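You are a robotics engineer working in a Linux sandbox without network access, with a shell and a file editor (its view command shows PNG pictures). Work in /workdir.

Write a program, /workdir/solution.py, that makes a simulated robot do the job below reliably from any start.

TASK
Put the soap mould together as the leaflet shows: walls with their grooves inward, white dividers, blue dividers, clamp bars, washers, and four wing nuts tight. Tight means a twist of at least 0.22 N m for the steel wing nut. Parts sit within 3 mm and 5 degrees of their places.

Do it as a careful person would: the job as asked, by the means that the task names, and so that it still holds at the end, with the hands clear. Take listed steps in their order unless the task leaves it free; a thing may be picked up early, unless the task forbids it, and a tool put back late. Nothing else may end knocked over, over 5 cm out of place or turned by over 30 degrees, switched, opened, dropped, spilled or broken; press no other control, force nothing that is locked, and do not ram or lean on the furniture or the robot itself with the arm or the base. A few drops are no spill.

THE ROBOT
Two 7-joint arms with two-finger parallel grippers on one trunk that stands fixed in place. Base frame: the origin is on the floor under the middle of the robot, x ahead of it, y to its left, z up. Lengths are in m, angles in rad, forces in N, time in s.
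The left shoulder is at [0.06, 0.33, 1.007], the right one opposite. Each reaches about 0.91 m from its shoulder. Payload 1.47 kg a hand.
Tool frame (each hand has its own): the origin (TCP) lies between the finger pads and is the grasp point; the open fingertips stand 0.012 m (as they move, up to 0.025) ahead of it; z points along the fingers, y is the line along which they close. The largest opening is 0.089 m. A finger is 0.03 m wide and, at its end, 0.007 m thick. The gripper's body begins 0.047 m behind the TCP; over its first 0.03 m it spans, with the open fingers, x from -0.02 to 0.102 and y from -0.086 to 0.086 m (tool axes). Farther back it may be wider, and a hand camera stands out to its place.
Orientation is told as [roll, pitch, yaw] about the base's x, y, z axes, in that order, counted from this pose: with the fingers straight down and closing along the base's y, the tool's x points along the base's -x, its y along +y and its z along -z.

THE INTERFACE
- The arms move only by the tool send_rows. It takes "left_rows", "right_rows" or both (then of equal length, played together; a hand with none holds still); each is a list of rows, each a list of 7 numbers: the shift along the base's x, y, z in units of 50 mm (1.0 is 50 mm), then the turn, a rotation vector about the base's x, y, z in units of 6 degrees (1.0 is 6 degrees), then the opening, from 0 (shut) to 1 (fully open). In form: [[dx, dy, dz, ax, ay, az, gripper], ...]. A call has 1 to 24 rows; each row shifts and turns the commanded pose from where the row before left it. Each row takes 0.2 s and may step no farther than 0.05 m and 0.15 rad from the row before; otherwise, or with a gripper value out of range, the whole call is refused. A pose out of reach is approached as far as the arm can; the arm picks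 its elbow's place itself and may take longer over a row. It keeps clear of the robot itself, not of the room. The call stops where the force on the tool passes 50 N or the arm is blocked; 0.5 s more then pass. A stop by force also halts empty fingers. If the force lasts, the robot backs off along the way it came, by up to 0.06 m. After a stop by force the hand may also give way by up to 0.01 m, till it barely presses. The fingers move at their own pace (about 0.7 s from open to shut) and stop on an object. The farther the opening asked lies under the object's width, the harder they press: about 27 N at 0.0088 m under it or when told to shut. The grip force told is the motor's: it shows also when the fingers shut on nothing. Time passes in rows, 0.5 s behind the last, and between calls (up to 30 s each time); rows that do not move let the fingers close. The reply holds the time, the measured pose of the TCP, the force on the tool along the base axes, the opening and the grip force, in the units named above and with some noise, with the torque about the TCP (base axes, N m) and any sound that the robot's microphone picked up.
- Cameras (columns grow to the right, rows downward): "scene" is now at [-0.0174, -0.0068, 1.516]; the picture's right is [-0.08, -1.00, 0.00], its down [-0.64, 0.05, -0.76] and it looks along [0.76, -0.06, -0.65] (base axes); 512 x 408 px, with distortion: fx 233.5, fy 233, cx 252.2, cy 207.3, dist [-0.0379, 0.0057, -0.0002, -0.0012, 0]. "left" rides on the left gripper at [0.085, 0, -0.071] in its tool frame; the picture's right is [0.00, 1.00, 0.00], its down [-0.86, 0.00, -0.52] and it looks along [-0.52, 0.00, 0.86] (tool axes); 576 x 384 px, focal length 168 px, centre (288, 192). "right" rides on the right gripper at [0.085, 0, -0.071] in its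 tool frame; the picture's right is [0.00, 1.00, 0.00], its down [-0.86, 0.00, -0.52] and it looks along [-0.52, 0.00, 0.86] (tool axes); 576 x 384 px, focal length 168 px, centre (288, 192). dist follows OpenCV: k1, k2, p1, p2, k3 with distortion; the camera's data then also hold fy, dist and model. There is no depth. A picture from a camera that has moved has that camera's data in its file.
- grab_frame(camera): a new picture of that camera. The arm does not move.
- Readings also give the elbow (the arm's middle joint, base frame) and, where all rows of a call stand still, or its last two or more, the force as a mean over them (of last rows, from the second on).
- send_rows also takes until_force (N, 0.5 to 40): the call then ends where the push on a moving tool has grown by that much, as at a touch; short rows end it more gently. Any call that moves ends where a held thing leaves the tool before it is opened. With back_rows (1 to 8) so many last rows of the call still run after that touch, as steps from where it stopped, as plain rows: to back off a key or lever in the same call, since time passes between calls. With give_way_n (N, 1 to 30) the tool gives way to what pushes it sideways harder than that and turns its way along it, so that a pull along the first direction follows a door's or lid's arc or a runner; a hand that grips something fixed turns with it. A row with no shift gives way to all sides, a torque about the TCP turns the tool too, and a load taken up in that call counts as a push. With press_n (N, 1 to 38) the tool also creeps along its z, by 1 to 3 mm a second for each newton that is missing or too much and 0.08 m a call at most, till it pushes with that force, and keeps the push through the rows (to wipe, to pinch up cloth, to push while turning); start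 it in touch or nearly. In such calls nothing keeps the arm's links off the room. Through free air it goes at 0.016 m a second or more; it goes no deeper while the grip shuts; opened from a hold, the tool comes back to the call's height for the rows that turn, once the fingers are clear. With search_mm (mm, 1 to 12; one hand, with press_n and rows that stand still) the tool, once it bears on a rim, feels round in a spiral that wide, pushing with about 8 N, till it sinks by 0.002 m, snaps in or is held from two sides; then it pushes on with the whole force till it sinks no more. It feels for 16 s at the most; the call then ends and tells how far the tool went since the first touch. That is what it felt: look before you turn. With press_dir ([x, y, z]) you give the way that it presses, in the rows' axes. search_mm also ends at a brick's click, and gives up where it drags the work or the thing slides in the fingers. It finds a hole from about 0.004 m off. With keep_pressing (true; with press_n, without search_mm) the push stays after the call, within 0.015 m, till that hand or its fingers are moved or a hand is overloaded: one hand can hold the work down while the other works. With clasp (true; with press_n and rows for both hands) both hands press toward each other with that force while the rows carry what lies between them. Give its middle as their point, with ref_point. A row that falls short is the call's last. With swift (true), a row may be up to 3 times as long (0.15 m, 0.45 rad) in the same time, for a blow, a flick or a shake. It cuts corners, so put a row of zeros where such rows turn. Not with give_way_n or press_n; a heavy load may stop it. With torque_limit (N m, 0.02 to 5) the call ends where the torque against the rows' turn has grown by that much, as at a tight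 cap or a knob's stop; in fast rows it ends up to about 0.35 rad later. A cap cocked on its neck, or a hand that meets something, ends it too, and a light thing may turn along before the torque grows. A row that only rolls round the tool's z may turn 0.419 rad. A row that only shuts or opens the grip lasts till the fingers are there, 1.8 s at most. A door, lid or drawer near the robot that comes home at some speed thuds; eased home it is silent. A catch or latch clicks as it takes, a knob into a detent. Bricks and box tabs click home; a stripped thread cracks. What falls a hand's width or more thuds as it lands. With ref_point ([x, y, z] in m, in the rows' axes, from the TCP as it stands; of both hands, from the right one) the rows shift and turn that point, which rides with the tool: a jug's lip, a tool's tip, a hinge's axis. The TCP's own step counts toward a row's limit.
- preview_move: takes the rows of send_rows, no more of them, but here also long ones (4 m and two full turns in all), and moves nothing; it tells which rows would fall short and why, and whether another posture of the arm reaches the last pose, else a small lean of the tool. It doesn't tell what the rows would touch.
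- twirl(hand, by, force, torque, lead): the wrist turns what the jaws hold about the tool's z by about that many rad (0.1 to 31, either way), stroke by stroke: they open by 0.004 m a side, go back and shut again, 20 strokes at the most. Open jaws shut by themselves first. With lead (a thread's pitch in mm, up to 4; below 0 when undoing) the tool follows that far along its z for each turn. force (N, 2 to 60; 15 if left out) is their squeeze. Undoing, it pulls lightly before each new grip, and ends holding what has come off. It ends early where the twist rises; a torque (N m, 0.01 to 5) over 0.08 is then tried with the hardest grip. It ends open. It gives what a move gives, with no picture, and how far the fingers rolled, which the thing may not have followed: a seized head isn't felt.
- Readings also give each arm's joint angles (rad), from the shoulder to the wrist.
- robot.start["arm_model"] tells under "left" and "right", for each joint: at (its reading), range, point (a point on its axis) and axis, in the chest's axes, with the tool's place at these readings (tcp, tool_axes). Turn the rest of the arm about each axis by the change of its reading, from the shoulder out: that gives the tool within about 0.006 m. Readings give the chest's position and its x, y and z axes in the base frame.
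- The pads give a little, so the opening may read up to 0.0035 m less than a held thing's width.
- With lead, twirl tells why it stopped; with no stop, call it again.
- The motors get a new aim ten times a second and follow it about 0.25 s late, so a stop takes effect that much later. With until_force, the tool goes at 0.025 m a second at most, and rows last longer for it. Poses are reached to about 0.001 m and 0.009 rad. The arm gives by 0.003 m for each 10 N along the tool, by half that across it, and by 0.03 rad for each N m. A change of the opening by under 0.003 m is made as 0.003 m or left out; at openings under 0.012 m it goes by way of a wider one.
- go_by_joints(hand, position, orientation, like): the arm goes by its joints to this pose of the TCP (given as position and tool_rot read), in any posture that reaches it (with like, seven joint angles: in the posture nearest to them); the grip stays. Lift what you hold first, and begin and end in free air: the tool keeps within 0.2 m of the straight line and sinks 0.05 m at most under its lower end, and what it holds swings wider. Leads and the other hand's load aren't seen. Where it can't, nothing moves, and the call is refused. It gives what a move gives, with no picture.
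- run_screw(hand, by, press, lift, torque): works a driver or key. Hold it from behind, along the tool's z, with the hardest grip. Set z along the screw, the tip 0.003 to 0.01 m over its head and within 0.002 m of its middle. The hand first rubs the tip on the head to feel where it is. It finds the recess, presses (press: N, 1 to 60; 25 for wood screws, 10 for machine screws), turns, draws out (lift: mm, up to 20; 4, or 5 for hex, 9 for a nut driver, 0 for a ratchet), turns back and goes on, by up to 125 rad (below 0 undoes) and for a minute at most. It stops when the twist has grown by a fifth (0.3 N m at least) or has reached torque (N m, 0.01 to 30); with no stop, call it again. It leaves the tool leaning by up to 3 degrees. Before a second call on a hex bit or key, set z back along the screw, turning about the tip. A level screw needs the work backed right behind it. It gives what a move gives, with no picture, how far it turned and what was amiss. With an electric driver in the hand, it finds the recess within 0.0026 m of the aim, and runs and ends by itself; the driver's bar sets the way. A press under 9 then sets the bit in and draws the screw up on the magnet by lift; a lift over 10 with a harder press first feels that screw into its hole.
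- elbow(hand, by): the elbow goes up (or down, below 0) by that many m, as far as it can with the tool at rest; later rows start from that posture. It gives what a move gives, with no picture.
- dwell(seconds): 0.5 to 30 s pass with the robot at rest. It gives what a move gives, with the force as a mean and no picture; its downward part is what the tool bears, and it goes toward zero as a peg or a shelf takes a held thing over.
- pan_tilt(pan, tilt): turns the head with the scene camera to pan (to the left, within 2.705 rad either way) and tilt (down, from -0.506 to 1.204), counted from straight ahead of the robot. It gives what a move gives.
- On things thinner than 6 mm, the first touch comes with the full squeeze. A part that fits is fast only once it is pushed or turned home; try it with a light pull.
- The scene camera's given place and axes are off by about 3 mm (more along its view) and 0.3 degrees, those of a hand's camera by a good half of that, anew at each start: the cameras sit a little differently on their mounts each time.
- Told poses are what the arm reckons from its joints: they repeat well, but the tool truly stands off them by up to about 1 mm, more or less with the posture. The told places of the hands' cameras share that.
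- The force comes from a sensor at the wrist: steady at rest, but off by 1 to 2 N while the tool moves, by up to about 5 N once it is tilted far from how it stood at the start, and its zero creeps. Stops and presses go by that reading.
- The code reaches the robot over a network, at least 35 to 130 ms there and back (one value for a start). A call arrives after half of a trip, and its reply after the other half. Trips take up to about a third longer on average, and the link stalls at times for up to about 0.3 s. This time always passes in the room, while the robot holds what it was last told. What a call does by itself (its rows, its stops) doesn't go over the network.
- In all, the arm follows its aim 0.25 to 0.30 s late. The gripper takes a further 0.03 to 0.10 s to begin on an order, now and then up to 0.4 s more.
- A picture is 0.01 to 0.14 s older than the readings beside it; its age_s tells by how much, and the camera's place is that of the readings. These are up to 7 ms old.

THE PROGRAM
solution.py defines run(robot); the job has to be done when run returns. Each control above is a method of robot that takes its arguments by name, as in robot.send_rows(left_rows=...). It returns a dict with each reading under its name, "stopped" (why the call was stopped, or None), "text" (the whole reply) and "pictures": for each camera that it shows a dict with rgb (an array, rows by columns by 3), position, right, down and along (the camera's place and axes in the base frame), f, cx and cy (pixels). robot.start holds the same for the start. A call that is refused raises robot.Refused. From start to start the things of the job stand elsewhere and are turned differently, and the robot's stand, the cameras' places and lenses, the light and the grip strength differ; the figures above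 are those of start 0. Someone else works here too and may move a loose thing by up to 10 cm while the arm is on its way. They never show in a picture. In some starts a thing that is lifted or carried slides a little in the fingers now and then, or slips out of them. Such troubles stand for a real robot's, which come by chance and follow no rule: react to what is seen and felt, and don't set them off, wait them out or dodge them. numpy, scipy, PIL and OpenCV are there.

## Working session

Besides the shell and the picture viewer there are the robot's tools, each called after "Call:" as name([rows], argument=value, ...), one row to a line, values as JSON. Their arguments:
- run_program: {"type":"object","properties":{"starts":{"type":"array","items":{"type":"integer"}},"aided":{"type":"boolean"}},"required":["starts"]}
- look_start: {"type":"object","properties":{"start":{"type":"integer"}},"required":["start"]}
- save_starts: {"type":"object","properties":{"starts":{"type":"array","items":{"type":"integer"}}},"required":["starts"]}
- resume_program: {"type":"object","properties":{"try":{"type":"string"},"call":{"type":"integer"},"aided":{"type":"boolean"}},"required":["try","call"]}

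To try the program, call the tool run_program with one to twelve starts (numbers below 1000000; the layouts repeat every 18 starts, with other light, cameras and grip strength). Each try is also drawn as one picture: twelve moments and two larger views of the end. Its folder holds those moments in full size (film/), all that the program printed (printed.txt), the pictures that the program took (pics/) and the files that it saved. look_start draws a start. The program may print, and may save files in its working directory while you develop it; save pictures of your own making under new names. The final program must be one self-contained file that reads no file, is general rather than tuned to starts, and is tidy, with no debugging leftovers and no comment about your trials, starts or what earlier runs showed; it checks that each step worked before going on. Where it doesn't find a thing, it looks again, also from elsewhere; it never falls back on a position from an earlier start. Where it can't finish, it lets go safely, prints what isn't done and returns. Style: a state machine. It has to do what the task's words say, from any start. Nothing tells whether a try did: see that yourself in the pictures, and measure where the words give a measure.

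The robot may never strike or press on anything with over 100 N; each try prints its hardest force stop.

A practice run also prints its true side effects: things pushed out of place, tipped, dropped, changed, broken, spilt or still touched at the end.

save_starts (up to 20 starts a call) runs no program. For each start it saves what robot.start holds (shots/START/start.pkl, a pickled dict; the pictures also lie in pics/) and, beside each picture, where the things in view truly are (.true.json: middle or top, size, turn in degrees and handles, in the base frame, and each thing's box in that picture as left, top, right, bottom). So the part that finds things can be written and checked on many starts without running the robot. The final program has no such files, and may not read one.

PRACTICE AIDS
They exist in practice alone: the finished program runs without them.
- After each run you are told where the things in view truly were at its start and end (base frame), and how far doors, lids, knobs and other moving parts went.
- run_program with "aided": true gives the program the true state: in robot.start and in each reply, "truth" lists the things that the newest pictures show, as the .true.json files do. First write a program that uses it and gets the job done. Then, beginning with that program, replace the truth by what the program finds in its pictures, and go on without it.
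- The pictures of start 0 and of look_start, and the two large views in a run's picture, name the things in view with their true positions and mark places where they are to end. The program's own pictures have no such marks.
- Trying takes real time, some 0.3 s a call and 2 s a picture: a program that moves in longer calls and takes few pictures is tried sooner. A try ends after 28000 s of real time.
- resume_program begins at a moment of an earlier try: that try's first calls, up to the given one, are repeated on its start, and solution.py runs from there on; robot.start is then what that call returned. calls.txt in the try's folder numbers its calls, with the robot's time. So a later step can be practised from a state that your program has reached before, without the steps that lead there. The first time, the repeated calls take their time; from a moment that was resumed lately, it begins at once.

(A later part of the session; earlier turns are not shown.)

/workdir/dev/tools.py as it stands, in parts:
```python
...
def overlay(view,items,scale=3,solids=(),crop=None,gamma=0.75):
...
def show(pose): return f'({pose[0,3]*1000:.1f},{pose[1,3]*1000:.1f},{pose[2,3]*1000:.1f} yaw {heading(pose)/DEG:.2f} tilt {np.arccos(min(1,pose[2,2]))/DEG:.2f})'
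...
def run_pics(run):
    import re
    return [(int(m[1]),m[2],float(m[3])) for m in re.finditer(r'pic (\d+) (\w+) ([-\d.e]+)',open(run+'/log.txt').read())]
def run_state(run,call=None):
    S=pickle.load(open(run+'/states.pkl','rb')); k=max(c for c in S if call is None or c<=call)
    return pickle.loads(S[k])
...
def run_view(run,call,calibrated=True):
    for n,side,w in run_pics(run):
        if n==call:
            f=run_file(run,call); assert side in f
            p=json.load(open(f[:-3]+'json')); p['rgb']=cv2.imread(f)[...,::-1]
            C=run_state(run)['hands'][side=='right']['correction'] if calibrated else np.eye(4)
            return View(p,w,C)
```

```bash
cd /workdir; cat src/50_find.py src/60_plan.py
```

```text
# --------------------------------------------------------------------------- finding parts

def likeness(pixels, colour):
    """How well pixels agree with a colour's name, from 0 to 1."""
    red, green, blue = np.moveaxis(pixels + 4, -1, 0)
    most, least = np.maximum(np.maximum(red, green), blue), np.minimum(np.minimum(red, green), blue)

    def ramp(value, none, full):
        return np.clip((value - none) / (full - none), 0, 1)

    if colour == "wood":
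        return ramp(red / green, 1.0, 1.06) * ramp(red / blue, 1.25, 1.45) * ramp(most, 40, 70)
    if colour == "green":
        return ramp(green / red, 1.02, 1.10) * ramp(green / blue, 0.95, 1.05)
    if colour == "blue":
        return ramp(blue / red, 1.15, 1.4) * ramp(blue / green, 0.95, 1.1)
    if colour == "black":
        return ramp(most, 130, 90) * ramp(most / least, 1.6, 1.35)
    dim, bright = (110, 160) if colour == "white" else (60, 110)
    return ramp(most, dim, bright) * ramp(most / least, 1.45, 1.3) * ramp(green / red, 1.2, 1.1)


def level_grid(low, high, z, cell):
    xs, ys = np.arange(low[0], high[0], cell), np.arange(low[1], high[1], cell)
    return np.stack([*np.meshgrid(xs, ys), np.full((len(ys), len(xs)), z)], axis=-1)


def level_maps(views, grid, colours):
    """The views laid over one level: the edges (as doubled angles) and the likeness to each colour."""
    edges, likenesses, total = 0.0, 0.0, 0.0
    for view in views:
        pixels = view.project(grid)
        image = view.sample(pixels)
        weight = cv2.erode(view.sample(pixels, view.clear), np.ones((3, 3))) / np.sum((grid - view.pose[:3, 3]) ** 2, axis=-1)
        tensor = np.sum((cv2.Sobel(image, -1, 1, 0) + 1j * cv2.Sobel(image, -1, 0, 1)) ** 2, axis=-1)
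        edges = edges + weight * tensor / (np.abs(tensor) + 90 ** 2)
        likenesses = likenesses + weight * np.array([likeness(image, colour) for colour in colours])
        total = total + weight
    return edges / (total + 1), likenesses / (total + 1)


def stamp_mean(image, offsets, weights):
    """At each cell, the weighted mean of the image at the given offsets from it."""
    cells = np.rint(offsets[:, :2]).astype(int)
    half = np.abs(cells).max(axis=0)
    kernel = np.zeros(2 * half[::-1] + 1, np.float32)
    np.add.at(kernel, (cells[:, 1] + half[1], cells[:, 0] + half[0]), weights / len(cells))
    return cv2.filter2D(np.float32(image), -1, kernel, borderType=cv2.BORDER_CONSTANT)


def candidates(views, shape, z, low, high, count):
    """The likeliest poses of a shape that stands at height z with its middle between two corners."""
    reach = np.hypot(*shape.size[:2]) / 2
    cell = (2.5 if shape.size[0] * shape.size[1] > 0.005 else 1.5) * MM
    grid = level_grid(np.subtract(low, reach), np.add(high, reach), z + np.median(shape.points[:, 2]), cell)
    edges, likenesses = level_maps(views, grid, shape.colours)
    edges = ndimage.gaussian_filter(edges, 0.7)
    best, best_yaw = np.zeros(grid.shape[:2]), np.zeros(grid.shape[:2])
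    for yaw in np.arange(0, np.pi, 2.3 * cell / reach if reach > 0.03 else np.pi / 3):
        points, outward = shape.points @ turn(UP * yaw).T, shape.outward @ turn(UP * yaw).T
        doubled = (outward[:, 0] + 1j * outward[:, 1]) ** 2
        score = stamp_mean(edges.real, points / cell, doubled.real) + stamp_mean(edges.imag, points / cell, doubled.imag)
        for tone, image in enumerate(likenesses):
            inside = (points - 2 * MM * outward)[shape.tones == tone]
            score *= stamp_mean(image, inside / cell, np.ones(len(inside)))
        best_yaw[score > best] = yaw
        best = np.maximum(best, score)
    best *= np.all((grid[..., :2] >= low) & (grid[..., :2] <= high), axis=-1)
    peaks = np.argwhere((best == ndimage.maximum_filter(best, 9)) & (best > 0.04))
    peaks = sorted(map(tuple, peaks), key=lambda peak: -best[peak])[:count]
    return [flat(*grid[peak][:2], z, best_yaw[peak]) for peak in peaks]


def along_wings(views, pose):
    """A nut's pose, turned so that its x lies along the bright crests of the wings."""
    yaws = np.arange(-90, 90, 4) * DEG
    crests = np.array([apply(pose @ flat(0, 0, 0, yaw), WING_CRESTS) for yaw in yaws])
    shine = 0.0
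    for view in views:
        pixels = view.project(crests)
        colours = view.sample(pixels)
        shine = shine + (likeness(colours, "steel") * colours.min(axis=-1) * view.sample(pixels, view.clear)).sum(axis=1)
    return pose @ flat(0, 0, 0, yaws[np.argmax(ndimage.gaussian_filter1d(shine, 1.5, mode="wrap"))])


def corners(shape, pose, margin=0.0):
    return apply(pose, [(x, y, 0) for x, y in rectangle(*(shape.size[:2] + 2 * margin))])[:, :2]


def gap(first, second):
    """The distance between two convex outlines across the side that parts them best; below 0 if they overlap."""
    sides = np.vstack([np.roll(outline, -1, axis=0) - outline for outline in (first, second)])
    normals = sides[:, ::-1] * (1, -1) / np.linalg.norm(sides, axis=1, keepdims=True)
    one, other = first @ normals.T, second @ normals.T
    return np.max(np.maximum(one.min(axis=0) - other.max(axis=0), other.min(axis=0) - one.max(axis=0)))


def find(views, shape, heights, low, high, count, solids, least=GOOD_FIT):
    """The best fits, up to count, of parts of this shape that stand free of the known solids."""
    fits = []
    for z in heights:
        for pose in candidates(views, shape, z, low, high, 3 * count + 4):
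            ways = [along_wings(views, pose) if shape is NUT else pose]
            if shape in (LONG_WALL, SHORT_WALL):
                ways.append(pose @ flat(0, 0, 0, np.pi))
            fits += [Fit(views, shape, way, solids) for way in ways]
    found = []
    for fit in sorted(fits, key=lambda fit: -fit.merit):
        taken = [(shape, other.pose) for other in found] + [
            (other, pose) for other, pose in solids if pose[2, 3] + other.size[2] > fit.pose[2, 3] + 2 * MM]
        if fit.merit > least and all(gap(corners(shape, fit.pose, -1.5 * MM), corners(*solid, -1.5 * MM)) > 0 for solid in taken):
            found.append(fit)
    return found[:count]


def green_map(views, low, high, cell):
    """Where the bare table shows in at least one view."""
    grid = level_grid(low, high, TABLE, cell)
    green = [likeness(view.sample(pixels), "green") * view.sample(pixels, view.clear)
             for view in views for pixels in [view.project(grid)]]
    return grid, np.max(green, axis=0) > 0.5


def calibrate(views, base):
    """The error in a camera's told place, from views of the base with the hand turned every way."""
    slack = np.array([0.01, 0.01, 1e-6, 1e-6, 1e-6, 0.05, 0.003, 0.003, 0.003, 0.004, 0.004, 0.004])
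    error = np.zeros(6)
    for spread in (5, 4, 3, 2, 1.2, 0.8, 0.6, 0.6):
        information, pull, hits = np.diag(slack ** -2), np.r_[np.zeros(6), -error / slack[6:] ** 2], []
        for view in views:
            view.pose = view.told @ nudge(error)
            rim = Rim(view, BASE, base, [(BASE, base)], max(4, 2 * spread))
            offsets, sureness = rim.edges(spread)
            seen_from = inverse(base) @ view.pose
            axes, place = seen_from[:3, :3], seen_from[:3, 3]
            transfer = np.block([[axes, np.cross(place, axes.T).T], [np.zeros((3, 3)), axes]])
            slope, weights = np.hstack([rim.slope, -rim.slope @ transfer]), sureness / (1 + (offsets / spread) ** 2) ** 2
            information += slope.T @ (weights[:, None] * slope)
            pull += slope.T @ (weights * offsets)
            hits += list((np.abs(offsets) < 0.7) & (sureness > 0.25))
        change = np.linalg.solve(information, pull)
        base, error = base @ nudge(change[:6]), error + change[6:]
    return nudge(error), np.mean(hits)


# --------------------------------------------------------------------------- the leaflet

WALL_TOP = BASE_HEIGHT + LONG_WALL.size[2]
BAR_TOP = WALL_TOP + BAR.size[2]
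WASHER_TOP = BAR_TOP + WASHER.size[2]
ANY_YAW = range(0, 360, 30)


class Part:
    def __init__(self, shape, pose):
        self.shape, self.pose = shape, pose


class Place:
    """Where a part belongs on the base. entry: the height from which it has to be guided in."""

    def __init__(self, name, shape, x, y, z, yaws, entry):
        self.name, self.shape, self.entry = name, shape, entry
        self.poses = [flat(x * MM, y * MM, z, yaw * DEG) for yaw in yaws]
        self.seat = None            # the pose on the base of the part that sits here
        self.tight = False


def leaflet():
    """The places in the leaflet's order. The base's x points to the right and its y away from the robot."""
    corners = ["far right", "far left", "near right", "near left"]
    return [
        Place("far long wall", LONG_WALL, 0, 80.3, BASE_HEIGHT, [180], STUD_HEIGHT),
        Place("near long wall", LONG_WALL, 0, -80.3, BASE_HEIGHT, [0], STUD_HEIGHT),
        Place("right short wall", SHORT_WALL, 100, 0, BASE_HEIGHT, [90], WALL_TOP),
        Place("left short wall", SHORT_WALL, -100, 0, BASE_HEIGHT, [-90], WALL_TOP),
        *[Place(f"{name} white divider", WHITE_DIVIDER, 0, y, BASE_HEIGHT, [0, 180], WALL_TOP)
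          for name, y in (("far", 24), ("near", -24))],
        *[Place(f"{name} blue divider", BLUE_DIVIDER, x, 0, BASE_HEIGHT, [90, -90], BASE_HEIGHT + WHITE_DIVIDER.size[2])
          for name, x in (("middle", 0), ("left", -48), ("right", 48))],
        *[Place(f"{name} clamp bar", BAR, x, 0, WALL_TOP, [90, -90], STUD_HEIGHT) for name, x in (("left", -118), ("right", 118))],
        *[Place(f"{name} washer", WASHER, x, y, BAR_TOP, ANY_YAW, STUD_HEIGHT) for name, (x, y) in zip(corners, STUDS)],
        *[Place(f"{name} wing nut", NUT, x, y, WASHER_TOP, ANY_YAW, STUD_HEIGHT) for name, (x, y) in zip(corners, STUDS)]]


# --------------------------------------------------------------------------- planning grasps

# The thickness between the pads, and how far the fingertips reach down from the part's top.
HOLDS = {shape: np.array(hold) * MM for shape, hold in (
    (LONG_WALL, (20, 24)), (SHORT_WALL, (12, 24)), (WHITE_DIVIDER, (4, 20)), (BLUE_DIVIDER, (4, 20)),
    (BAR, (32, 11.5)), (WASHER, (22, 7.3)), (NUT, (16, 20)))}
FINGER_ROOM = 13 * MM           # how much wider than the part the jaws open
LIFT = 0.062                    # straight up out of a rack or off a peg
FREE_AIR = TABLE + 0.125        # nothing on the work area reaches this high


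def hand_points(opening):
    """Points on the fingers and on the underside of the gripper, in the tool frame."""
    fingers = [(x, side * (opening / 2 / MM + y), z) for x in np.linspace(-15, 15, 5) for side in (1, -1)
               for z, thick in ((25, 7), (14, 7), (3, 13), (-8, 13), (-18, 17), (-30, 22), (-40, 35), (-47, 48)) for y in (0, thick)]
    body = [(x, y, -47) for x in np.linspace(-20, 102, 16) for y in np.linspace(-48, 48, 13)]
    return np.array(fingers + body) * MM


def clearance(points, solids):
    """The least distance from the points to the solids."""
    least = np.inf
    for shape, pose in solids:
        outside = np.abs(apply(inverse(pose), points)[:, None] - shape.boxes[:, 0]) - shape.boxes[:, 1] / 2
        least = min(least, np.linalg.norm(np.maximum(outside, 0), axis=-1).min())
    return least


def grip_pose(shape, offset, yaw, lean):
    """The tool's pose in a part's frame."""
    tip = (offset, 0, shape.size[2] - HOLDS[shape][1] + 15 * MM * abs(np.sin(lean)))
    return tool(tip, yaw, lean) @ frame((0, 0, -FINGERTIP))


def grips(shape):
    """The ways to hold a shape, as (awkwardness, pose of the tool in the part's frame)."""
    small = shape.size[0] < 0.05
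    offsets = [0] if small else [0, 6, -6, 15, -15, 25, -25, 35, -35, 48, -48]
    leans = [0, 8, 16] if small or shape is BAR else [0, 5, 10, 15, 20, 25, 30]
    return [((4 if small else 1) * lean + 0.6 * abs(offset), grip_pose(shape, offset * MM, yaw * DEG, lean * DEG))
            for offset in offsets for lean in leans for yaw in (ANY_YAW if shape is WASHER else (0, 180))]


def strain(hand, pose, lift):
    """What it costs a hand to stand at this pose and rise from it; infinite if it can't."""
    spare = min(hand.spare_reach(pose), hand.spare_reach(raised(pose, lift)))
    off_middle = abs(hand.wrist_angle(pose) - np.pi)
    if spare < SPARE_REACH or off_middle > 155 * DEG:
        return np.inf
    return max(0.0, 0.025 - spare) / MM * 0.5 + 2 * off_middle


class Plan:
    def __init__(self, cost, hand, grip, target):
        self.cost, self.hand, self.grip, self.target = cost, hand, grip, target


def plan_move(hands, part, targets, solids, lift=LIFT):
    """The easiest way to take a part and set it down at one of the target poses, or None."""
    options = []
    for hand, (cost, grip) in itertools.product(hands, grips(part.shape)):
        cost += strain(hand, part.pose @ grip, LIFT)
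        if cost < np.inf:
            options += [Plan(cost + strain(hand, target @ grip, lift), hand, grip, target) for target in targets]
    points = hand_points(HOLDS[part.shape][0] + FINGER_ROOM)
    for plan in sorted((plan for plan in options if plan.cost < np.inf), key=lambda plan: plan.cost)[:400]:
        if all(clearance(apply(pose @ plan.grip, points), solids) > 1.4 * MM for pose in (part.pose, plan.target)):
            return plan
    return None


# --------------------------------------------------------------------------- planning the base's way

WORK_X = 0.508                  # here both arms reach all four studs with the tool upright
TABLE_AREA = (0.44, -0.70), (0.93, 0.62)


def glide(stations, step):
    """Level poses from station to station, no corner of the base moving farther than a step."""
    poses = []
    for start, end in zip(stations, stations[1:]):
        shift, spin = end[:3, 3] - start[:3, 3], wrap(heading(end) - heading(start))
        count = int(np.ceil((np.linalg.norm(shift) + 0.18 * abs(spin)) / step))
        poses += [flat(*(start[:3, 3] + shift * part), heading(start) + spin * part) for part in np.arange(1, count + 1) / count]
    return poses


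def room_beside(stations, outlines):
    """For each outline, the least gap that the base leaves to it on this way, beyond what it has at the start."""
    way = [corners(BASE, pose) for pose in glide(stations, 0.02)]
    start = corners(BASE, stations[0])
    return np.array([min(gap(place, outline) for place in way) + max(0.0, 8 * MM - gap(start, outline)) for outline in outlines])


def plan_way(start, goals, fixed, movable):
    """Stations for the base that pass the fixed outlines well, and which of the movable ones are in the way."""
    best = None
    for goal in goals:
        between = [[flat(start[0, 3] + (goal[0, 3] - start[0, 3]) * part, goal[1, 3] + aside, TABLE, heading(goal))]
                   for part in (0.15, 0.45) for aside in (-0.02, 0.0, 0.02)]
        for stations in ([start, *middle, goal] for middle in [[]] + between):
            room = room_beside(stations, fixed + movable)
            blocking = room[len(fixed):] < 8 * MM
            least = min([0.02, *room[:len(fixed)], *room[len(fixed):][~blocking]])
            merit = least - 0.008 * blocking.sum() - 0.1 * abs(goal[1, 3]) - 0.001 * len(stations) - (least < 3 * MM)
            if best is None or merit > best[0]:
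                best = merit, stations, blocking, least
    return best[1:]


def parking_poses(views, shape, keep_off):
    """Poses on the bare table with room for a part and the fingers around it, the roomiest first."""
    cell = 5 * MM
    grid, bare = green_map(views, (0.42, -0.75), (0.90, 0.68), cell)
    for outline in keep_off:
        bare &= cv2.fillConvexPoly(np.ones(bare.shape, np.uint8), np.int32((outline - grid[0, 0, :2]) / cell), 0) > 0
    room = ndimage.distance_transform_edt(np.pad(bare, 1))[1:-1, 1:-1] * cell
    spots = []
    for yaw in np.arange(0, 180, 15) * DEG:
        spine = np.linspace(-0.5, 0.5, 15)[:, None] * shape.size[0] * np.array([np.sin(yaw), np.cos(yaw)]) / cell
        least = np.min([ndimage.shift(room, -offset, order=0) for offset in spine], axis=0) - shape.size[1] / 2
        spots += [(least[row, column], flat(*grid[row, column], yaw))
                  for row, column in np.argwhere(least > 0.015) if row % 4 == 0 and column % 4 == 0]
    return spots
```

```bash
cd /workdir; cat src/70_job.py; cat dev/hooks.py dev/tools.py build.py
```

```text
# --------------------------------------------------------------------------- the job

CAMERA = (0.085, 0.0, -0.071)
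HAND_HEIGHT = FREE_AIR + 0.035
SURVEY = [(0.54, 0.44), (0.77, 0.41), (0.75, 0.23), (0.54, 0.24)]
STANDS_ON = {BASE: [TABLE], LONG_WALL: [TABLE], BAR: [TABLE], SHORT_WALL: [TABLE], BOARD: [TABLE],
             WHITE_DIVIDER: [BOARD_TOP], BLUE_DIVIDER: [BOARD_TOP], WASHER: [BOARD_TOP], NUT: [BOARD_TOP]}
IN_HAND = np.array([4 * MM, 0.7 * MM, 0.7 * MM, 0, 0.5 * DEG, 0.4 * DEG])
SEATED = np.array([2.5 * MM, 2.5 * MM, 2 * MM, 0, 1 * DEG, 1.5 * DEG])


def overhead(x, y, z=1.02, lean=22 * DEG):
    """The tool pose that has the camera at this point, looking down."""
    return tool((x, y, z), np.pi, lean) @ frame(np.negative(CAMERA))


class Hand(Arm):
    """An arm with its camera."""

    def __init__(self, link, side):
        super().__init__(link, side)
        self.outward = 1 if side == "left" else -1
        self.correction = np.eye(4)

    def look(self):
        picture = self.link.call("grab_frame", camera=self.side)["pictures"][self.side]
        note("pic", self.link.count, self.side, round(self.width, 4))  #DEV
        return View(picture, self.width, self.correction)

    def stand_by(self):
        if self.aim[1, 3] * self.outward < 0.43 or self.aim[2, 3] < 0.94:
            self.travel(tool((0.45, 0.46 * self.outward, 0.97), np.pi), HAND_HEIGHT)


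class Job:
    """The state machine: each state does one step, checks it and returns the next state."""

    def __init__(self, robot):
        self.link = Link(robot)
        self.left, self.right = self.hands = Hand(self.link, "left"), Hand(self.link, "right")
        self.places = leaflet()
        self.base = self.home = self.way = None
        self.loose, self.views = [], []
        self.part = self.place = self.plan = None

    def run(self):
        state = self.begin
        state = restore(self) or state  #DEV
        while state:
            checkpoint(self, state)  #DEV
            try:
                state = state()
            except Trouble as trouble:
                note("TROUBLE", trouble)  #DEV
                print(trouble)
                return

    # ----- what is known

    def solids(self, without=None):
        return ([(part.shape, part.pose) for part in self.loose if part is not without] + [(BASE, self.base)]
                + [(place.shape, self.base @ place.seat) for place in self.places if place.seat is not None])

    def mould(self):
        """The base and the parts on it as one shape."""
        pieces = [(BASE, np.eye(4))] + [(place.shape, place.seat) for place in self.places
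                                        if place.seat is not None and place.shape.size[0] > 0.05]
        rims, colours = [], []
        for shape, pose in pieces:
            rims += list(np.c_[apply(pose, shape.points) / MM, shape.outward @ pose[:2, :3].T, shape.tones + len(colours)])
            colours += shape.colours
        return Shape("mould", BASE.size / MM, rims, colours, (BASE.boxes / MM).tolist())

    def sight_mould(self, views, others=()):
        fit = Fit(views, self.mould(), self.base, self.solids() + list(others))
        note("mould", show(fit.pose), "moved", brief(inverse(self.base) @ fit.pose), about(fit))  #DEV
        if not fit.good:
            raise Trouble("the mould is not where it was")
        self.base = fit.pose

    def use(self, hand):
        """Clear the other hand out of this one's way."""
        (self.right if hand is self.left else self.left).stand_by()
        return hand

    def both(self, left, right):
        stopped = follow({self.left: self.left.arch(left, HAND_HEIGHT), self.right: self.right.arch(right, HAND_HEIGHT)})
        if stopped:
            raise Trouble(f"the arms stopped on their way: {stopped}")
        for hand in self.hands:
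            hand.anchor()

    def tour(self):
        """Pictures of the whole work area, by hand."""
        views = {hand: [] for hand in self.hands}
        for x, y in SURVEY:
            self.both(overhead(x, y), overhead(x, -y))
            for hand in self.hands:
                views[hand].append(hand.look())
        return views

    def take_stock(self, views):
        self.views, self.loose = views, []
        for shape, heights in STANDS_ON.items():
            count = 2 if shape is BOARD else sum(place.shape is shape and place.seat is None for place in self.places)
            if count:
                fits = find(views, shape, heights, *TABLE_AREA, count, self.solids())
                self.loose += [Part(shape, fit.pose) for fit in fits]
                note("found", shape.name, len(fits), "of", count, [show(fit.pose) + about(fit) for fit in fits])  #DEV

    # ----- states: getting ready

    def begin(self):
        """Find the base, set both cameras right by it and find the parts."""
        self.both(tool((0.42, 0.30, 1.03), 0), tool((0.42, -0.30, 1.03), 0))
        views = self.tour()
        found = find(views[self.left] + views[self.right], BASE, [TABLE], *TABLE_AREA, 1, [], least=0.2)
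        if not found:
            raise Trouble("the base is not to be seen")
        self.base = found[0].pose
        if np.sin(heading(self.base)) > 0:
            self.base = self.base @ flat(0, 0, 0, np.pi)
        for hand in self.hands:
            self.use(hand)
            spot = np.array([min(self.base[0, 3] - 0.09, 0.65), self.base[1, 3] + 0.03 * hand.outward, HAND_HEIGHT])
            bearing = np.arctan2(spot[1] - SHOULDER[hand.side][1], spot[0] - SHOULDER[hand.side][0])
            poses = [overhead(self.base[0, 3] - 0.04, 0.05 * hand.outward)]
            poses += [tool(spot, bearing + angle * DEG) for angle in (135, 45, 225, 315)] + [overhead(0.54, 0.04 * hand.outward)]
            for pose in poses:
                hand.travel(hand.within_reach(pose), HAND_HEIGHT)
                views[hand].append(hand.look())
            hand.correction, agreement = calibrate(views[hand], self.base)
            note("calibrated", hand.side, brief(hand.correction), round(agreement, 2))  #DEV
        self.sight_mould(views[self.left] + views[self.right])
        self.home = self.base
        self.take_stock([view for hand in self.hands for view in views[hand][:5] + views[hand][-1:]])
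        return self.clear_way

    def clear_way(self):
        """Plan the base's way to the front and set aside what lies on it."""
        movable = [part for part in self.loose if part.shape in (LONG_WALL, SHORT_WALL, BAR)]
        fixed = [corners(part.shape, part.pose, 0.0 if part.shape is BOARD else 0.02)
                 for part in self.loose if part.shape in (BOARD, WHITE_DIVIDER, BLUE_DIVIDER)]
        goals = [flat(WORK_X, y, TABLE, -np.pi / 2) for y in np.arange(-0.02, 0.0201, 0.005)]
        self.way, blocking, room = plan_way(self.base, goals, fixed, [corners(part.shape, part.pose) for part in movable])
        note("way", [show(pose) for pose in self.way], blocking, round(room, 4))  #DEV
        if not blocking.any():
            return self.draw_near
        self.part, self.place = movable[np.argmax(blocking)], None
        self.plan = self.plan_parking(self.part)
        return self.pick

    def plan_parking(self, part):
        keep_off = [corners(BASE, pose, 0.02) for pose in glide(self.way, 0.04)]
        keep_off += [corners(shape, pose, 0.01) for shape, pose in self.solids(without=part)]
        spots = parking_poses(self.views, part.shape, keep_off)
        for hand in sorted(self.hands, key=lambda hand: hand.outward * (1 if part.shape is BAR else -1)):
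            def drawback(spot):
                room, pose = spot
                reach = np.linalg.norm(pose[:2, 3] - SHOULDER[hand.side][:2])
                return 0.3 * reach + 3 * max(0.0, reach - 0.64) - 3 * min(room, 0.04)
            for _, pose in sorted(spots, key=drawback)[:12]:
                plan = plan_move([hand], part, [pose, pose @ flat(0, 0, 0, np.pi)], self.solids(without=part))
                if plan:
                    return plan
        raise Trouble(f"there is no room to set the {part.shape.name} aside")

    def draw_near(self):
        """Draw the base to the front by its two near studs."""
        self.use(self.left).travel(overhead(self.base[0, 3] - 0.04, self.base[1, 3] + 0.06, 1.0), HAND_HEIGHT)
        self.sight_mould([self.left.look()])
        self.left.travel(overhead(0.62, 0.25), HAND_HEIGHT)
        holds = [tool((x * MM, -0.08, 0.076), -np.pi / 2, 10 * DEG) for x in (-118, 118)]
        self.slide(holds, 8 * MM, [self.base] + self.way[1:])
        return self.choose

    def slide(self, holds, thickness, stations):
        """Take the mould with both hands at the holds and slide it through the stations."""
        def together(poses, step, **stops):
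            return follow({hand: hand.path(pose, step, spin=0.0) for hand, pose in zip(self.hands, poses)}, **stops)

        def jaws(opening):
            self.left.opening = self.right.opening = opening
            follow({hand: [hand.aim] for hand in self.hands})

        self.left.opening = self.right.opening = thickness + FINGER_ROOM
        self.both(*(hand.within_reach(raised(self.base @ hold, 0.05)) for hand, hold in zip(self.hands, holds)))
        if together([self.base @ hold for hold in holds], 0.01, until_force=5):
            raise Trouble("a hand met something on its way to the mould")
        jaws(0.0)
        if any(abs(hand.width - thickness) > 3.5 * MM for hand in self.hands):
            raise Trouble("the hands did not get hold of the mould")
        way = glide(stations, 5 * MM)
        stopped = follow({hand: [pose @ hold for pose in way] for hand, hold in zip(self.hands, holds)}, until_force=25)
        note("slid", stopped, self.left.force, self.right.force)  #DEV
        left, right = (hand.pose @ inverse(hold) for hand, hold in zip(self.hands, holds))
        self.base = flat(*(left[:2, 3] + right[:2, 3]) / 2, TABLE, heading(left) + wrap(heading(right) - heading(left)) / 2)
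        jaws(thickness + FINGER_ROOM)
        together([hand.within_reach(raised(hand.aim, 0.06)) for hand in self.hands], 0.015)
        self.use(self.left).travel(overhead(self.base[0, 3] - 0.02, self.base[1, 3] + 0.04, 1.0), HAND_HEIGHT)
        self.sight_mould([self.left.look()])
        if stopped:
            raise Trouble(f"the mould stuck on its way: {stopped}")

    # ----- states: one part

    def choose(self):
        """Take up the leaflet's next open place, and the part and the grasp that suit it best."""
        open_places = [place for place in self.places if place.seat is None]
        if not open_places:
            return None
        self.place = open_places[0]
        alike = [place for place in open_places if place.shape is self.place.shape]
        parts = [part for part in self.loose if part.shape is self.place.shape]
        if not parts:
            raise Trouble(f"no {self.place.shape.name} is to be seen")
        plans = [[self.plan_for(part, place) for part in parts] for place in alike[:len(parts)]]
        _, matches = linear_sum_assignment([[plan.cost if plan else 1e4 for plan in row] for row in plans])
        self.part, self.plan = parts[matches[0]], plans[0][matches[0]]
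        if not self.plan:
            raise Trouble(f"no grasp takes a {self.part.shape.name} to its place")
        return self.pick

    def plan_for(self, part, place):
        lift = place.entry + 8 * MM - place.poses[0][2, 3]
        return plan_move(self.hands, part, [self.base @ pose for pose in place.poses], self.solids(without=part), lift)

    def pick(self):
        part, hand, shape = self.part, self.use(self.plan.hand), self.part.shape
        thickness = HOLDS[shape][0]
        note("pick", shape.name, show(part.pose), hand.side, "grip", brief(self.plan.grip), "to", show(self.plan.target), round(self.plan.cost, 1))  #DEV
        hand.opening = thickness + 3 * FINGER_ROOM
        hand.travel(raised(part.pose @ self.plan.grip, LIFT), HAND_HEIGHT)
        fit = Fit([hand.look()], shape, part.pose, self.solids(without=part))
        note("  seen", brief(inverse(part.pose) @ fit.pose), about(fit))  #DEV
        if not fit.good:
            raise Trouble(f"the {shape.name} is not where it was")
        if shape.size[0] > 0.05:
            part.pose = fit.pose
        else:
            part.pose = frame(fit.pose[:3, 3], part.pose[:3, :3])
        grasp = part.pose @ self.plan.grip
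        hand.opening = thickness + FINGER_ROOM
        hand.move(raised(grasp, HOLDS[shape][1] + 10 * MM), 0.008, spin=wrap(tool_yaw(grasp) - tool_yaw(hand.aim)))
        if hand.move(grasp, 0.005, spin=0.0, until_force=5):
            raise Trouble(f"the fingers met something at the {shape.name}")
        before = hand.pose
        width = hand.grip(0.0)
        note("  gripped", round(width, 4), brief(inverse(grasp) @ before), brief(inverse(grasp) @ hand.pose), hand.force)  #DEV
        if not max(thickness - 3.5 * MM, 2 * MM) < width < thickness + 2 * MM:
            raise Trouble(f"the fingers did not get the {shape.name}")
        self.loose.remove(part)
        self.held = inverse(self.plan.grip)
        if follow({hand: hand.path(raised(hand.aim, 0.02), 0.005, spin=0.0)
                   + hand.path(raised(hand.aim, LIFT), 0.015, spin=0.0, start=raised(hand.aim, 0.02))}):
            raise Trouble(f"the {shape.name} did not come up")
        return self.insert if self.place else self.set_aside

    def carry(self, pose):
        """Bring the held part to a pose and see how it sits in the fingers. Returns the view."""
        hand, shape = self.plan.hand, self.part.shape
        goal = pose @ inverse(self.held)
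        hand.travel(goal, FREE_AIR + goal[2, 3] - pose[2, 3], 0.03)
        view = hand.look()
        slack = IN_HAND * (1 if shape.size[0] > 0.05 else (0.6, 1, 0, 0, 0, 0))
        fit = Fit([view], shape, hand.pose @ self.held, [], slack)
        note("  in hand", brief(inverse(hand.pose @ self.held) @ fit.pose), about(fit), round(hand.width, 4))  #DEV
        if fit.good:
            self.held = inverse(hand.pose) @ fit.pose
        self.part.pose = hand.pose @ self.held
        return view

    def let_go(self):
        hand = self.plan.hand
        hand.grip(HOLDS[self.part.shape][0] + FINGER_ROOM)
        hand.move(hand.within_reach(raised(hand.aim, LIFT)), 0.012, spin=0.0)
        hand.opening = 0.06

    def set_aside(self):
        hand, part, target = self.plan.hand, self.part, self.plan.target
        self.carry(raised(target, 0.02))
        stopped = hand.move(raised(target, -3 * MM) @ inverse(self.held), 0.004, spin=0.0, until_force=4)
        note("  set down", stopped, brief(inverse(target) @ hand.pose @ self.held), hand.force)  #DEV
        self.let_go()
        fit = Fit([hand.look()], part.shape, target, self.solids())
        note("  parked", brief(inverse(target) @ fit.pose), about(fit))  #DEV
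        part.pose = fit.pose
        self.loose.append(part)
        if not fit.good:
            raise Trouble(f"the {part.shape.name} is not where it was put")
        return self.clear_way

    def true_place(self, nominal):
        """A place's pose, moved to suit the grooves as the walls really stand."""
        wall = {SHORT_WALL: LONG_WALL, WHITE_DIVIDER: SHORT_WALL, BLUE_DIVIDER: LONG_WALL}.get(self.place.shape)
        if not wall:
            return nominal
        ends = []
        for end in apply(nominal, [(side * self.place.shape.size[0] / 2, 0, 0) for side in (-1, 1)]):
            mate = min((place for place in self.places if place.shape is wall), key=lambda place: np.linalg.norm(place.seat[:3, 3] - end))
            ends.append(apply(mate.seat @ inverse(mate.poses[0]), end))
        span = ends[1] - ends[0]
        return flat(*(ends[0] + span / 2), np.arctan2(span[1], span[0]))

    def insert(self):
        hand, part, place = self.plan.hand, self.part, self.place
        nominal = min(place.poses, key=lambda pose: abs(wrap(heading(self.base @ pose) - heading(self.plan.target))))
        if part.shape is NUT:
            nominal = min(place.poses, key=lambda pose: abs(hand.wrist_angle(self.base @ pose @ inverse(self.held)) - 310 * DEG))
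        depth = place.entry - nominal[2, 3]
        view = self.carry(raised(self.base @ nominal, depth + 7 * MM))
        self.sight_mould([view], [(part.shape, part.pose)])
        target = self.base @ self.true_place(nominal)
        goal = target @ inverse(self.held)
        hand.move(raised(goal, depth + 3 * MM), 0.002, spin=wrap(tool_yaw(goal) - tool_yaw(hand.aim)))
        note("  hover", brief(inverse(target) @ hand.pose @ self.held), hand.force)  #DEV
        if part.shape is NUT:
            self.target = target
            return self.screw
        stopped = hand.move(raised(goal, -2.5 * MM), 0.003, spin=0.0, until_force=8)
        short = (hand.pose @ self.held)[2, 3] - target[2, 3]
        note("  down", stopped, brief(inverse(target) @ hand.pose @ self.held), hand.force)  #DEV
        if short > 2 * MM:
            hand.look()  #DEV
            raise Trouble(f"the {place.name} stuck {short / MM:.0f} mm short")
        self.let_go()
        self.target = target
        return self.check

    def check(self):
        """See from two sides that the part sits in its place."""
        hand, place = self.plan.hand, self.place
        views = []
        for aside in (-0.035, 0.035):
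            spot = self.target[:3, 3] * (0.6, 0.6, 0) + self.base[:3, 3] * (0.4, 0.4, 0)
            hand.travel(hand.within_reach(overhead(spot[0] + 0.02 + aside, spot[1] + aside, 0.99, 15 * DEG)), HAND_HEIGHT)
            views.append(hand.look())
        guess = inverse(self.base) @ self.target
        self.sight_mould(views, [(place.shape, self.target)])
        fit = Fit(views, place.shape, self.base @ guess, self.solids(), SEATED)
        error = inverse(self.base @ guess) @ fit.pose
        note("  seated", place.name, brief(error), about(fit))  #DEV
        if not fit.good or np.linalg.norm(error[:2, 3]) > 2.8 * MM or abs(error[2, 3]) > 2 * MM:
            raise Trouble(f"the {place.name} does not sit right")
        place.seat = guess @ flat(error[0, 3], error[1, 3], 0, heading(error))
        return self.choose

    def screw(self):
        return None


def run(robot):
    Job(robot).run()


import pickle, base64, time as _time
_LOG = open("log.txt", "w"); _STATE = {}
_now = [0.0, 0]
def note(*a):
    print(f"[{_now[1]} {_now[0]:.0f}s]", *[np.round(x * 1.0, 2).tolist() if isinstance(x, np.ndarray) else x for x in a], file=_LOG, flush=True)
def show(p): return f"({p[0,3]*1000:.1f},{p[1,3]*1000:.1f},{p[2,3]*1000:.1f} {heading(p)/DEG:.2f})"
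def brief(p):
    r = Rotation.from_matrix(p[:3, :3]).as_rotvec() / DEG
    return f"<{p[0,3]*1000:.1f},{p[1,3]*1000:.1f},{p[2,3]*1000:.1f} r {r[0]:.1f},{r[1]:.1f},{r[2]:.2f}>"
def about(f): return f" m={f.merit:.2f} n={f.count}"
_TR = open("trace.txt", "w")
def trace(link, control, arguments, reply):
    _now[:] = reply.get("time", _now[0]), link.count
    print(link.count, control, {k: (len(v) if "rows" in k and isinstance(v, list) else v) for k, v in arguments.items()}, "=>", reply["text"].replace("\n", " | "), file=_TR, flush=True)
    if reply.get("stopped") and "until_force" not in arguments: note("  stop:", reply["stopped"])
    for line in reply["text"].split("\n"):
        if "sound" in line.lower() or "heard" in line.lower(): note("  ", line)
_SHAPES = {s.name: s for s in (BASE, LONG_WALL, SHORT_WALL, WHITE_DIVIDER, BLUE_DIVIDER, BAR, WASHER, NUT, BOARD)}
def _pack(job, x):
    if isinstance(x, Shape): return ("@shape", x.name)
    if isinstance(x, Hand): return ("@hand", x.side)
    if isinstance(x, Place): return ("@place", job.places.index(x))
    if isinstance(x, Part): return ("@loose", job.loose.index(x)) if x in job.loose else ("@part", _pack(job, vars(x)))
    if isinstance(x, Plan): return ("@plan", _pack(job, vars(x)))
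    if isinstance(x, dict): return {k: _pack(job, v) for k, v in x.items()}
    if isinstance(x, list): return [_pack(job, v) for v in x]
    return x
def _unpack(job, x):
    if isinstance(x, tuple) and x and isinstance(x[0], str) and x[0][:1] == "@":
        if x[0] == "@shape": return _SHAPES[x[1]]
        if x[0] == "@hand": return getattr(job, x[1])
        if x[0] == "@place": return job.places[x[1]]
        if x[0] == "@loose": return job.loose[x[1]]
        o = object.__new__(Part if x[0] == "@part" else Plan); vars(o).update(_unpack(job, x[1])); return o
    if isinstance(x, dict): return {k: _unpack(job, v) for k, v in x.items()}
    if isinstance(x, list): return [_unpack(job, v) for v in x]
    return x
def checkpoint(job, state):
    note("STATE", state.__name__)
    s = dict(state=state.__name__, loose=[_pack(job, vars(p)) for p in job.loose],
             places=[{k: v for k, v in vars(p).items() if k not in ("shape", "poses", "entry", "name")} for p in job.places],
             hands=[{k: v for k, v in vars(h).items() if k != "link"} for h in job.hands],
             rest=_pack(job, {k: v for k, v in vars(job).items() if k not in ("link", "left", "right", "hands", "places", "loose", "views")}))
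    _STATE[job.link.count] = pickle.dumps(s)
    pickle.dump(_STATE, open("states.pkl", "wb"))
def restore(job):
    if not RESUME: return None
    s = pickle.loads(base64.b64decode(RESUME))
    job.loose = [Part(**_unpack(job, p)) for p in s["loose"]]
    for p, v in zip(job.places, s["places"]): vars(p).update(v)
    for h, v in zip(job.hands, s["hands"]): vars(h).update(v)
    vars(job).update(_unpack(job, s["rest"]))
    return getattr(job, RESUME_STATE or s["state"])
import glob,pickle,json,os,sys
_src=''.join(open(f).read() for f in sorted(glob.glob('/workdir/src/*.py')))
exec(compile(_src,'src','exec'),globals())
np.set_printoptions(precision=2,suppress=True,linewidth=180)
SH={'mould base':'BASE','long mould wall':'LONG_WALL','short mould wall':'SHORT_WALL','long white divider':'WHITE_DIVIDER','short blue divider':'BLUE_DIVIDER','clamp bar':'BAR','thick washer':'WASHER'}
def truth(start):
    T={}
    for f in glob.glob(f'/workdir/shots/{start%18}/pics/*.true.json'):
        for t in json.load(open(f))['things']: T[(t['name'],tuple(t['centre']))]=t
    return [(globals()[SH[t['name']]],flat(*t['centre'][:2],t['foot_top_z'][0],t['yaw']*DEG)) for t in T.values() if SH.get(t['name']) in globals()]
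def overlay(view,items,scale=3,solids=(),crop=None,gamma=0.75):
    im=np.uint8(255*(np.clip(view.image,0,255)[...,::-1]/255)**gamma)
    im=cv2.resize(im,None,fx=scale,fy=scale,interpolation=cv2.INTER_CUBIC)
    for shape,pose in items:
        P=apply(pose,shape.points); seen=view.sees(P,[s for s in solids if s[1] is not pose])
        for uv in view.project(P[seen]) if seen.any() else []:
            cv2.circle(im,tuple(np.int32(np.round(((uv+0.5)*scale-0.5)*8))),8,(255,0,255),-1,cv2.LINE_AA,3)
    if crop: im=im[crop[1]*scale:crop[3]*scale,crop[0]*scale:crop[2]*scale]
    return im
def show(pose): return f'({pose[0,3]*1000:.1f},{pose[1,3]*1000:.1f},{pose[2,3]*1000:.1f} yaw {heading(pose)/DEG:.2f} tilt {np.arccos(min(1,pose[2,2]))/DEG:.2f})'
def tile(ims,cols):
    H=max(i.shape[0] for i in ims); W=max(i.shape[1] for i in ims)
    ims=[cv2.copyMakeBorder(i,0,H-i.shape[0],0,W-i.shape[1],0) for i in ims]
    while len(ims)%cols: ims.append(np.zeros_like(ims[0]))
    return np.vstack([np.hstack(ims[i:i+cols]) for i in range(0,len(ims),cols)])
CALL0=0
def note(*a): print(*a)
def trace(*a): pass
def brief(p):
    r = Rotation.from_matrix(p[:3, :3]).as_rotvec() / DEG
    return f"<{p[0,3]*1000:.1f},{p[1,3]*1000:.1f},{p[2,3]*1000:.1f} r {r[0]:.1f},{r[1]:.1f},{r[2]:.2f}>"
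def about(f): return f" m={f.merit:.2f} n={f.count}"
def run_pics(run):
    import re
    return [(int(m[1]),m[2],float(m[3])) for m in re.finditer(r'pic (\d+) (\w+) ([-\d.e]+)',open(run+'/log.txt').read())]
def run_state(run,call=None):
    S=pickle.load(open(run+'/states.pkl','rb')); k=max(c for c in S if call is None or c<=call)
    return pickle.loads(S[k])
def run_file(run,call):
    files=sorted((f for f in glob.glob(f'{run}/pics/*.png') if not os.path.basename(f).startswith('000')),key=lambda f:int(os.path.basename(f).split('_')[0]))
    P=run_pics(run); files=files[-len(P):]
    return files[[n for n,_,_ in P].index(call)]
def run_view(run,call,calibrated=True):
    for n,side,w in run_pics(run):
        if n==call:
            f=run_file(run,call); assert side in f
            p=json.load(open(f[:-3]+'json')); p['rgb']=cv2.imread(f)[...,::-1]
            C=run_state(run)['hands'][side=='right']['correction'] if calibrated else np.eye(4)
            return View(p,w,C)
"""build.py final | build.py dev [extra.py] [run_folder call [state]]"""
import sys,glob,pickle,base64,re
src=''.join(open(f).read() for f in sorted(glob.glob('/workdir/src/*.py')))
a=sys.argv[1:]
if a[0]=='final':
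    src=''.join(l for l in src.splitlines(True) if '#DEV' not in l)
else:
    a=a[1:]; extra=''
    if a and a[0].endswith('.py'): extra=open(a.pop(0)).read()
    res,call,state=None,0,None
    if a:
        call=int(a[1]); res=base64.b64encode(pickle.load(open(a[0]+'/states.pkl','rb'))[call]).decode(); state=a[2] if len(a)>2 else None
    src+=open('/workdir/dev/hooks.py').read()+f'\nRESUME={res!r}\nCALL0={call}\nRESUME_STATE={state!r}\n'+extra
open('/workdir/solution.py','w').write(src); compile(src,'solution.py','exec'); print(len(src.splitlines()),'lines')
```

```bash
cd /workdir; grep -v 'found' runs/008_start18/log.txt | cut -c1-150 | tail -22; cat > tmp/w1.py <<'E'
exec(open('/workdir/dev/tools.py').read())
run='runs/008_start18'
P=run_pics(run); print(P[-3:])
v=run_view(run,P[-1][0])
S=run_state(run)
for p in S['loose']: print(p['shape'],show(p['pose']))
im=overlay(v,[],5,crop=(190,130,400,300),gamma=0.6)
cv2.imwrite('tmp/a.png',im)
E
python tmp/w1.py
```

```text
[247 474s] STATE pick
[247 474s] pick clamp bar (500.6,-490.0,740.0 -89.83) right grip <0.0,0.0,28.0 r 180.0,-0.0,0.00> to (515.7,-137.9,803.8 -0.35) 3.2
[249 479s] pic 249 right 0.0713
[249 479s]   seen <-0.2,-0.0,0.0 r 0.0,0.0,0.13>  m=0.97 n=96
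[252 484s]   gripped 0.0319 <0.4,0.5,0.9 r -0.1,-0.1,0.28> <0.3,0.7,1.1 r -0.1,-0.1,0.17> [0.0, -0.4, 0.0]
[253 486s] STATE insert
[255 490s] pic 255 right 0.0319
[255 490s]   in hand <-1.1,-0.1,0.3 r -0.0,0.1,0.02>  m=0.82 n=72 0.0319
[255 490s] mould (515.9,-19.0,740.0 -90.29) moved <-0.9,-0.6,0.0 r 0.0,0.0,0.05>  m=0.81 n=495
[256 492s]   hover <-0.1,-1.0,38.0 r 0.0,0.3,-0.18> [-0.2, -0.4, -0.8]
[257 495s]   down stopped in row 14 (right hand): the force on the tool changed by as much as was asked; the commanded pose now lies on the row's line
[259 498s] STATE check
[261 500s] pic 261 right 0.0601
[263 501s] pic 263 right 0.0601
[263 501s] mould (516.5,-19.3,740.0 -90.35) moved <0.3,0.6,0.0 r 0.0,0.0,-0.06>  m=0.77 n=1274
[263 501s]   seated right clamp bar <0.3,-0.4,1.1 r -0.0,-0.0,-0.18>  m=0.79 n=100
[263 501s] STATE choose
[263 501s] STATE pick
[264 505s] pick washer (563.7,327.2,748.0 0.00) left grip <-3.5,0.0,28.5 r 179.6,-0.0,12.56> to (595.8,-137.7,818.3 -30.35) 32.4
[266 508s] pic 266 left 0.0601
[266 508s]   seen <0.7,-0.0,0.0 r 0.0,0.0,0.00>  m=0.39 n=36
[266 508s] TROUBLE the washer is not where it was
[(261, 'right', 0.0601), (263, 'right', 0.0601), (266, 'left', 0.0601)]
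('@shape', 'board') (531.1,301.9,740.0 yaw 81.77 tilt 0.00)
('@shape', 'board') (546.8,-254.8,740.0 yaw 85.94 tilt 0.00)
('@shape', 'washer') (506.3,335.5,748.0 yaw 0.00 tilt 0.00)
('@shape', 'washer') (498.1,275.8,748.0 yaw 0.00 tilt 0.00)
('@shape', 'washer') (563.7,327.2,748.0 yaw 0.00 tilt 0.00)
('@shape', 'washer') (555.1,267.7,748.0 yaw 0.00 tilt 0.00)
('@shape', 'wing nut') (573.3,-287.9,748.0 yaw 130.00 tilt 0.00)
('@shape', 'wing nut') (515.2,-283.6,748.0 yaw 130.00 tilt 0.00)
('@shape', 'wing nut') (519.5,-223.6,748.0 yaw 130.00 tilt 0.00)
('@shape', 'wing nut') (577.5,-227.8,748.0 yaw 130.00 tilt 0.00)
```

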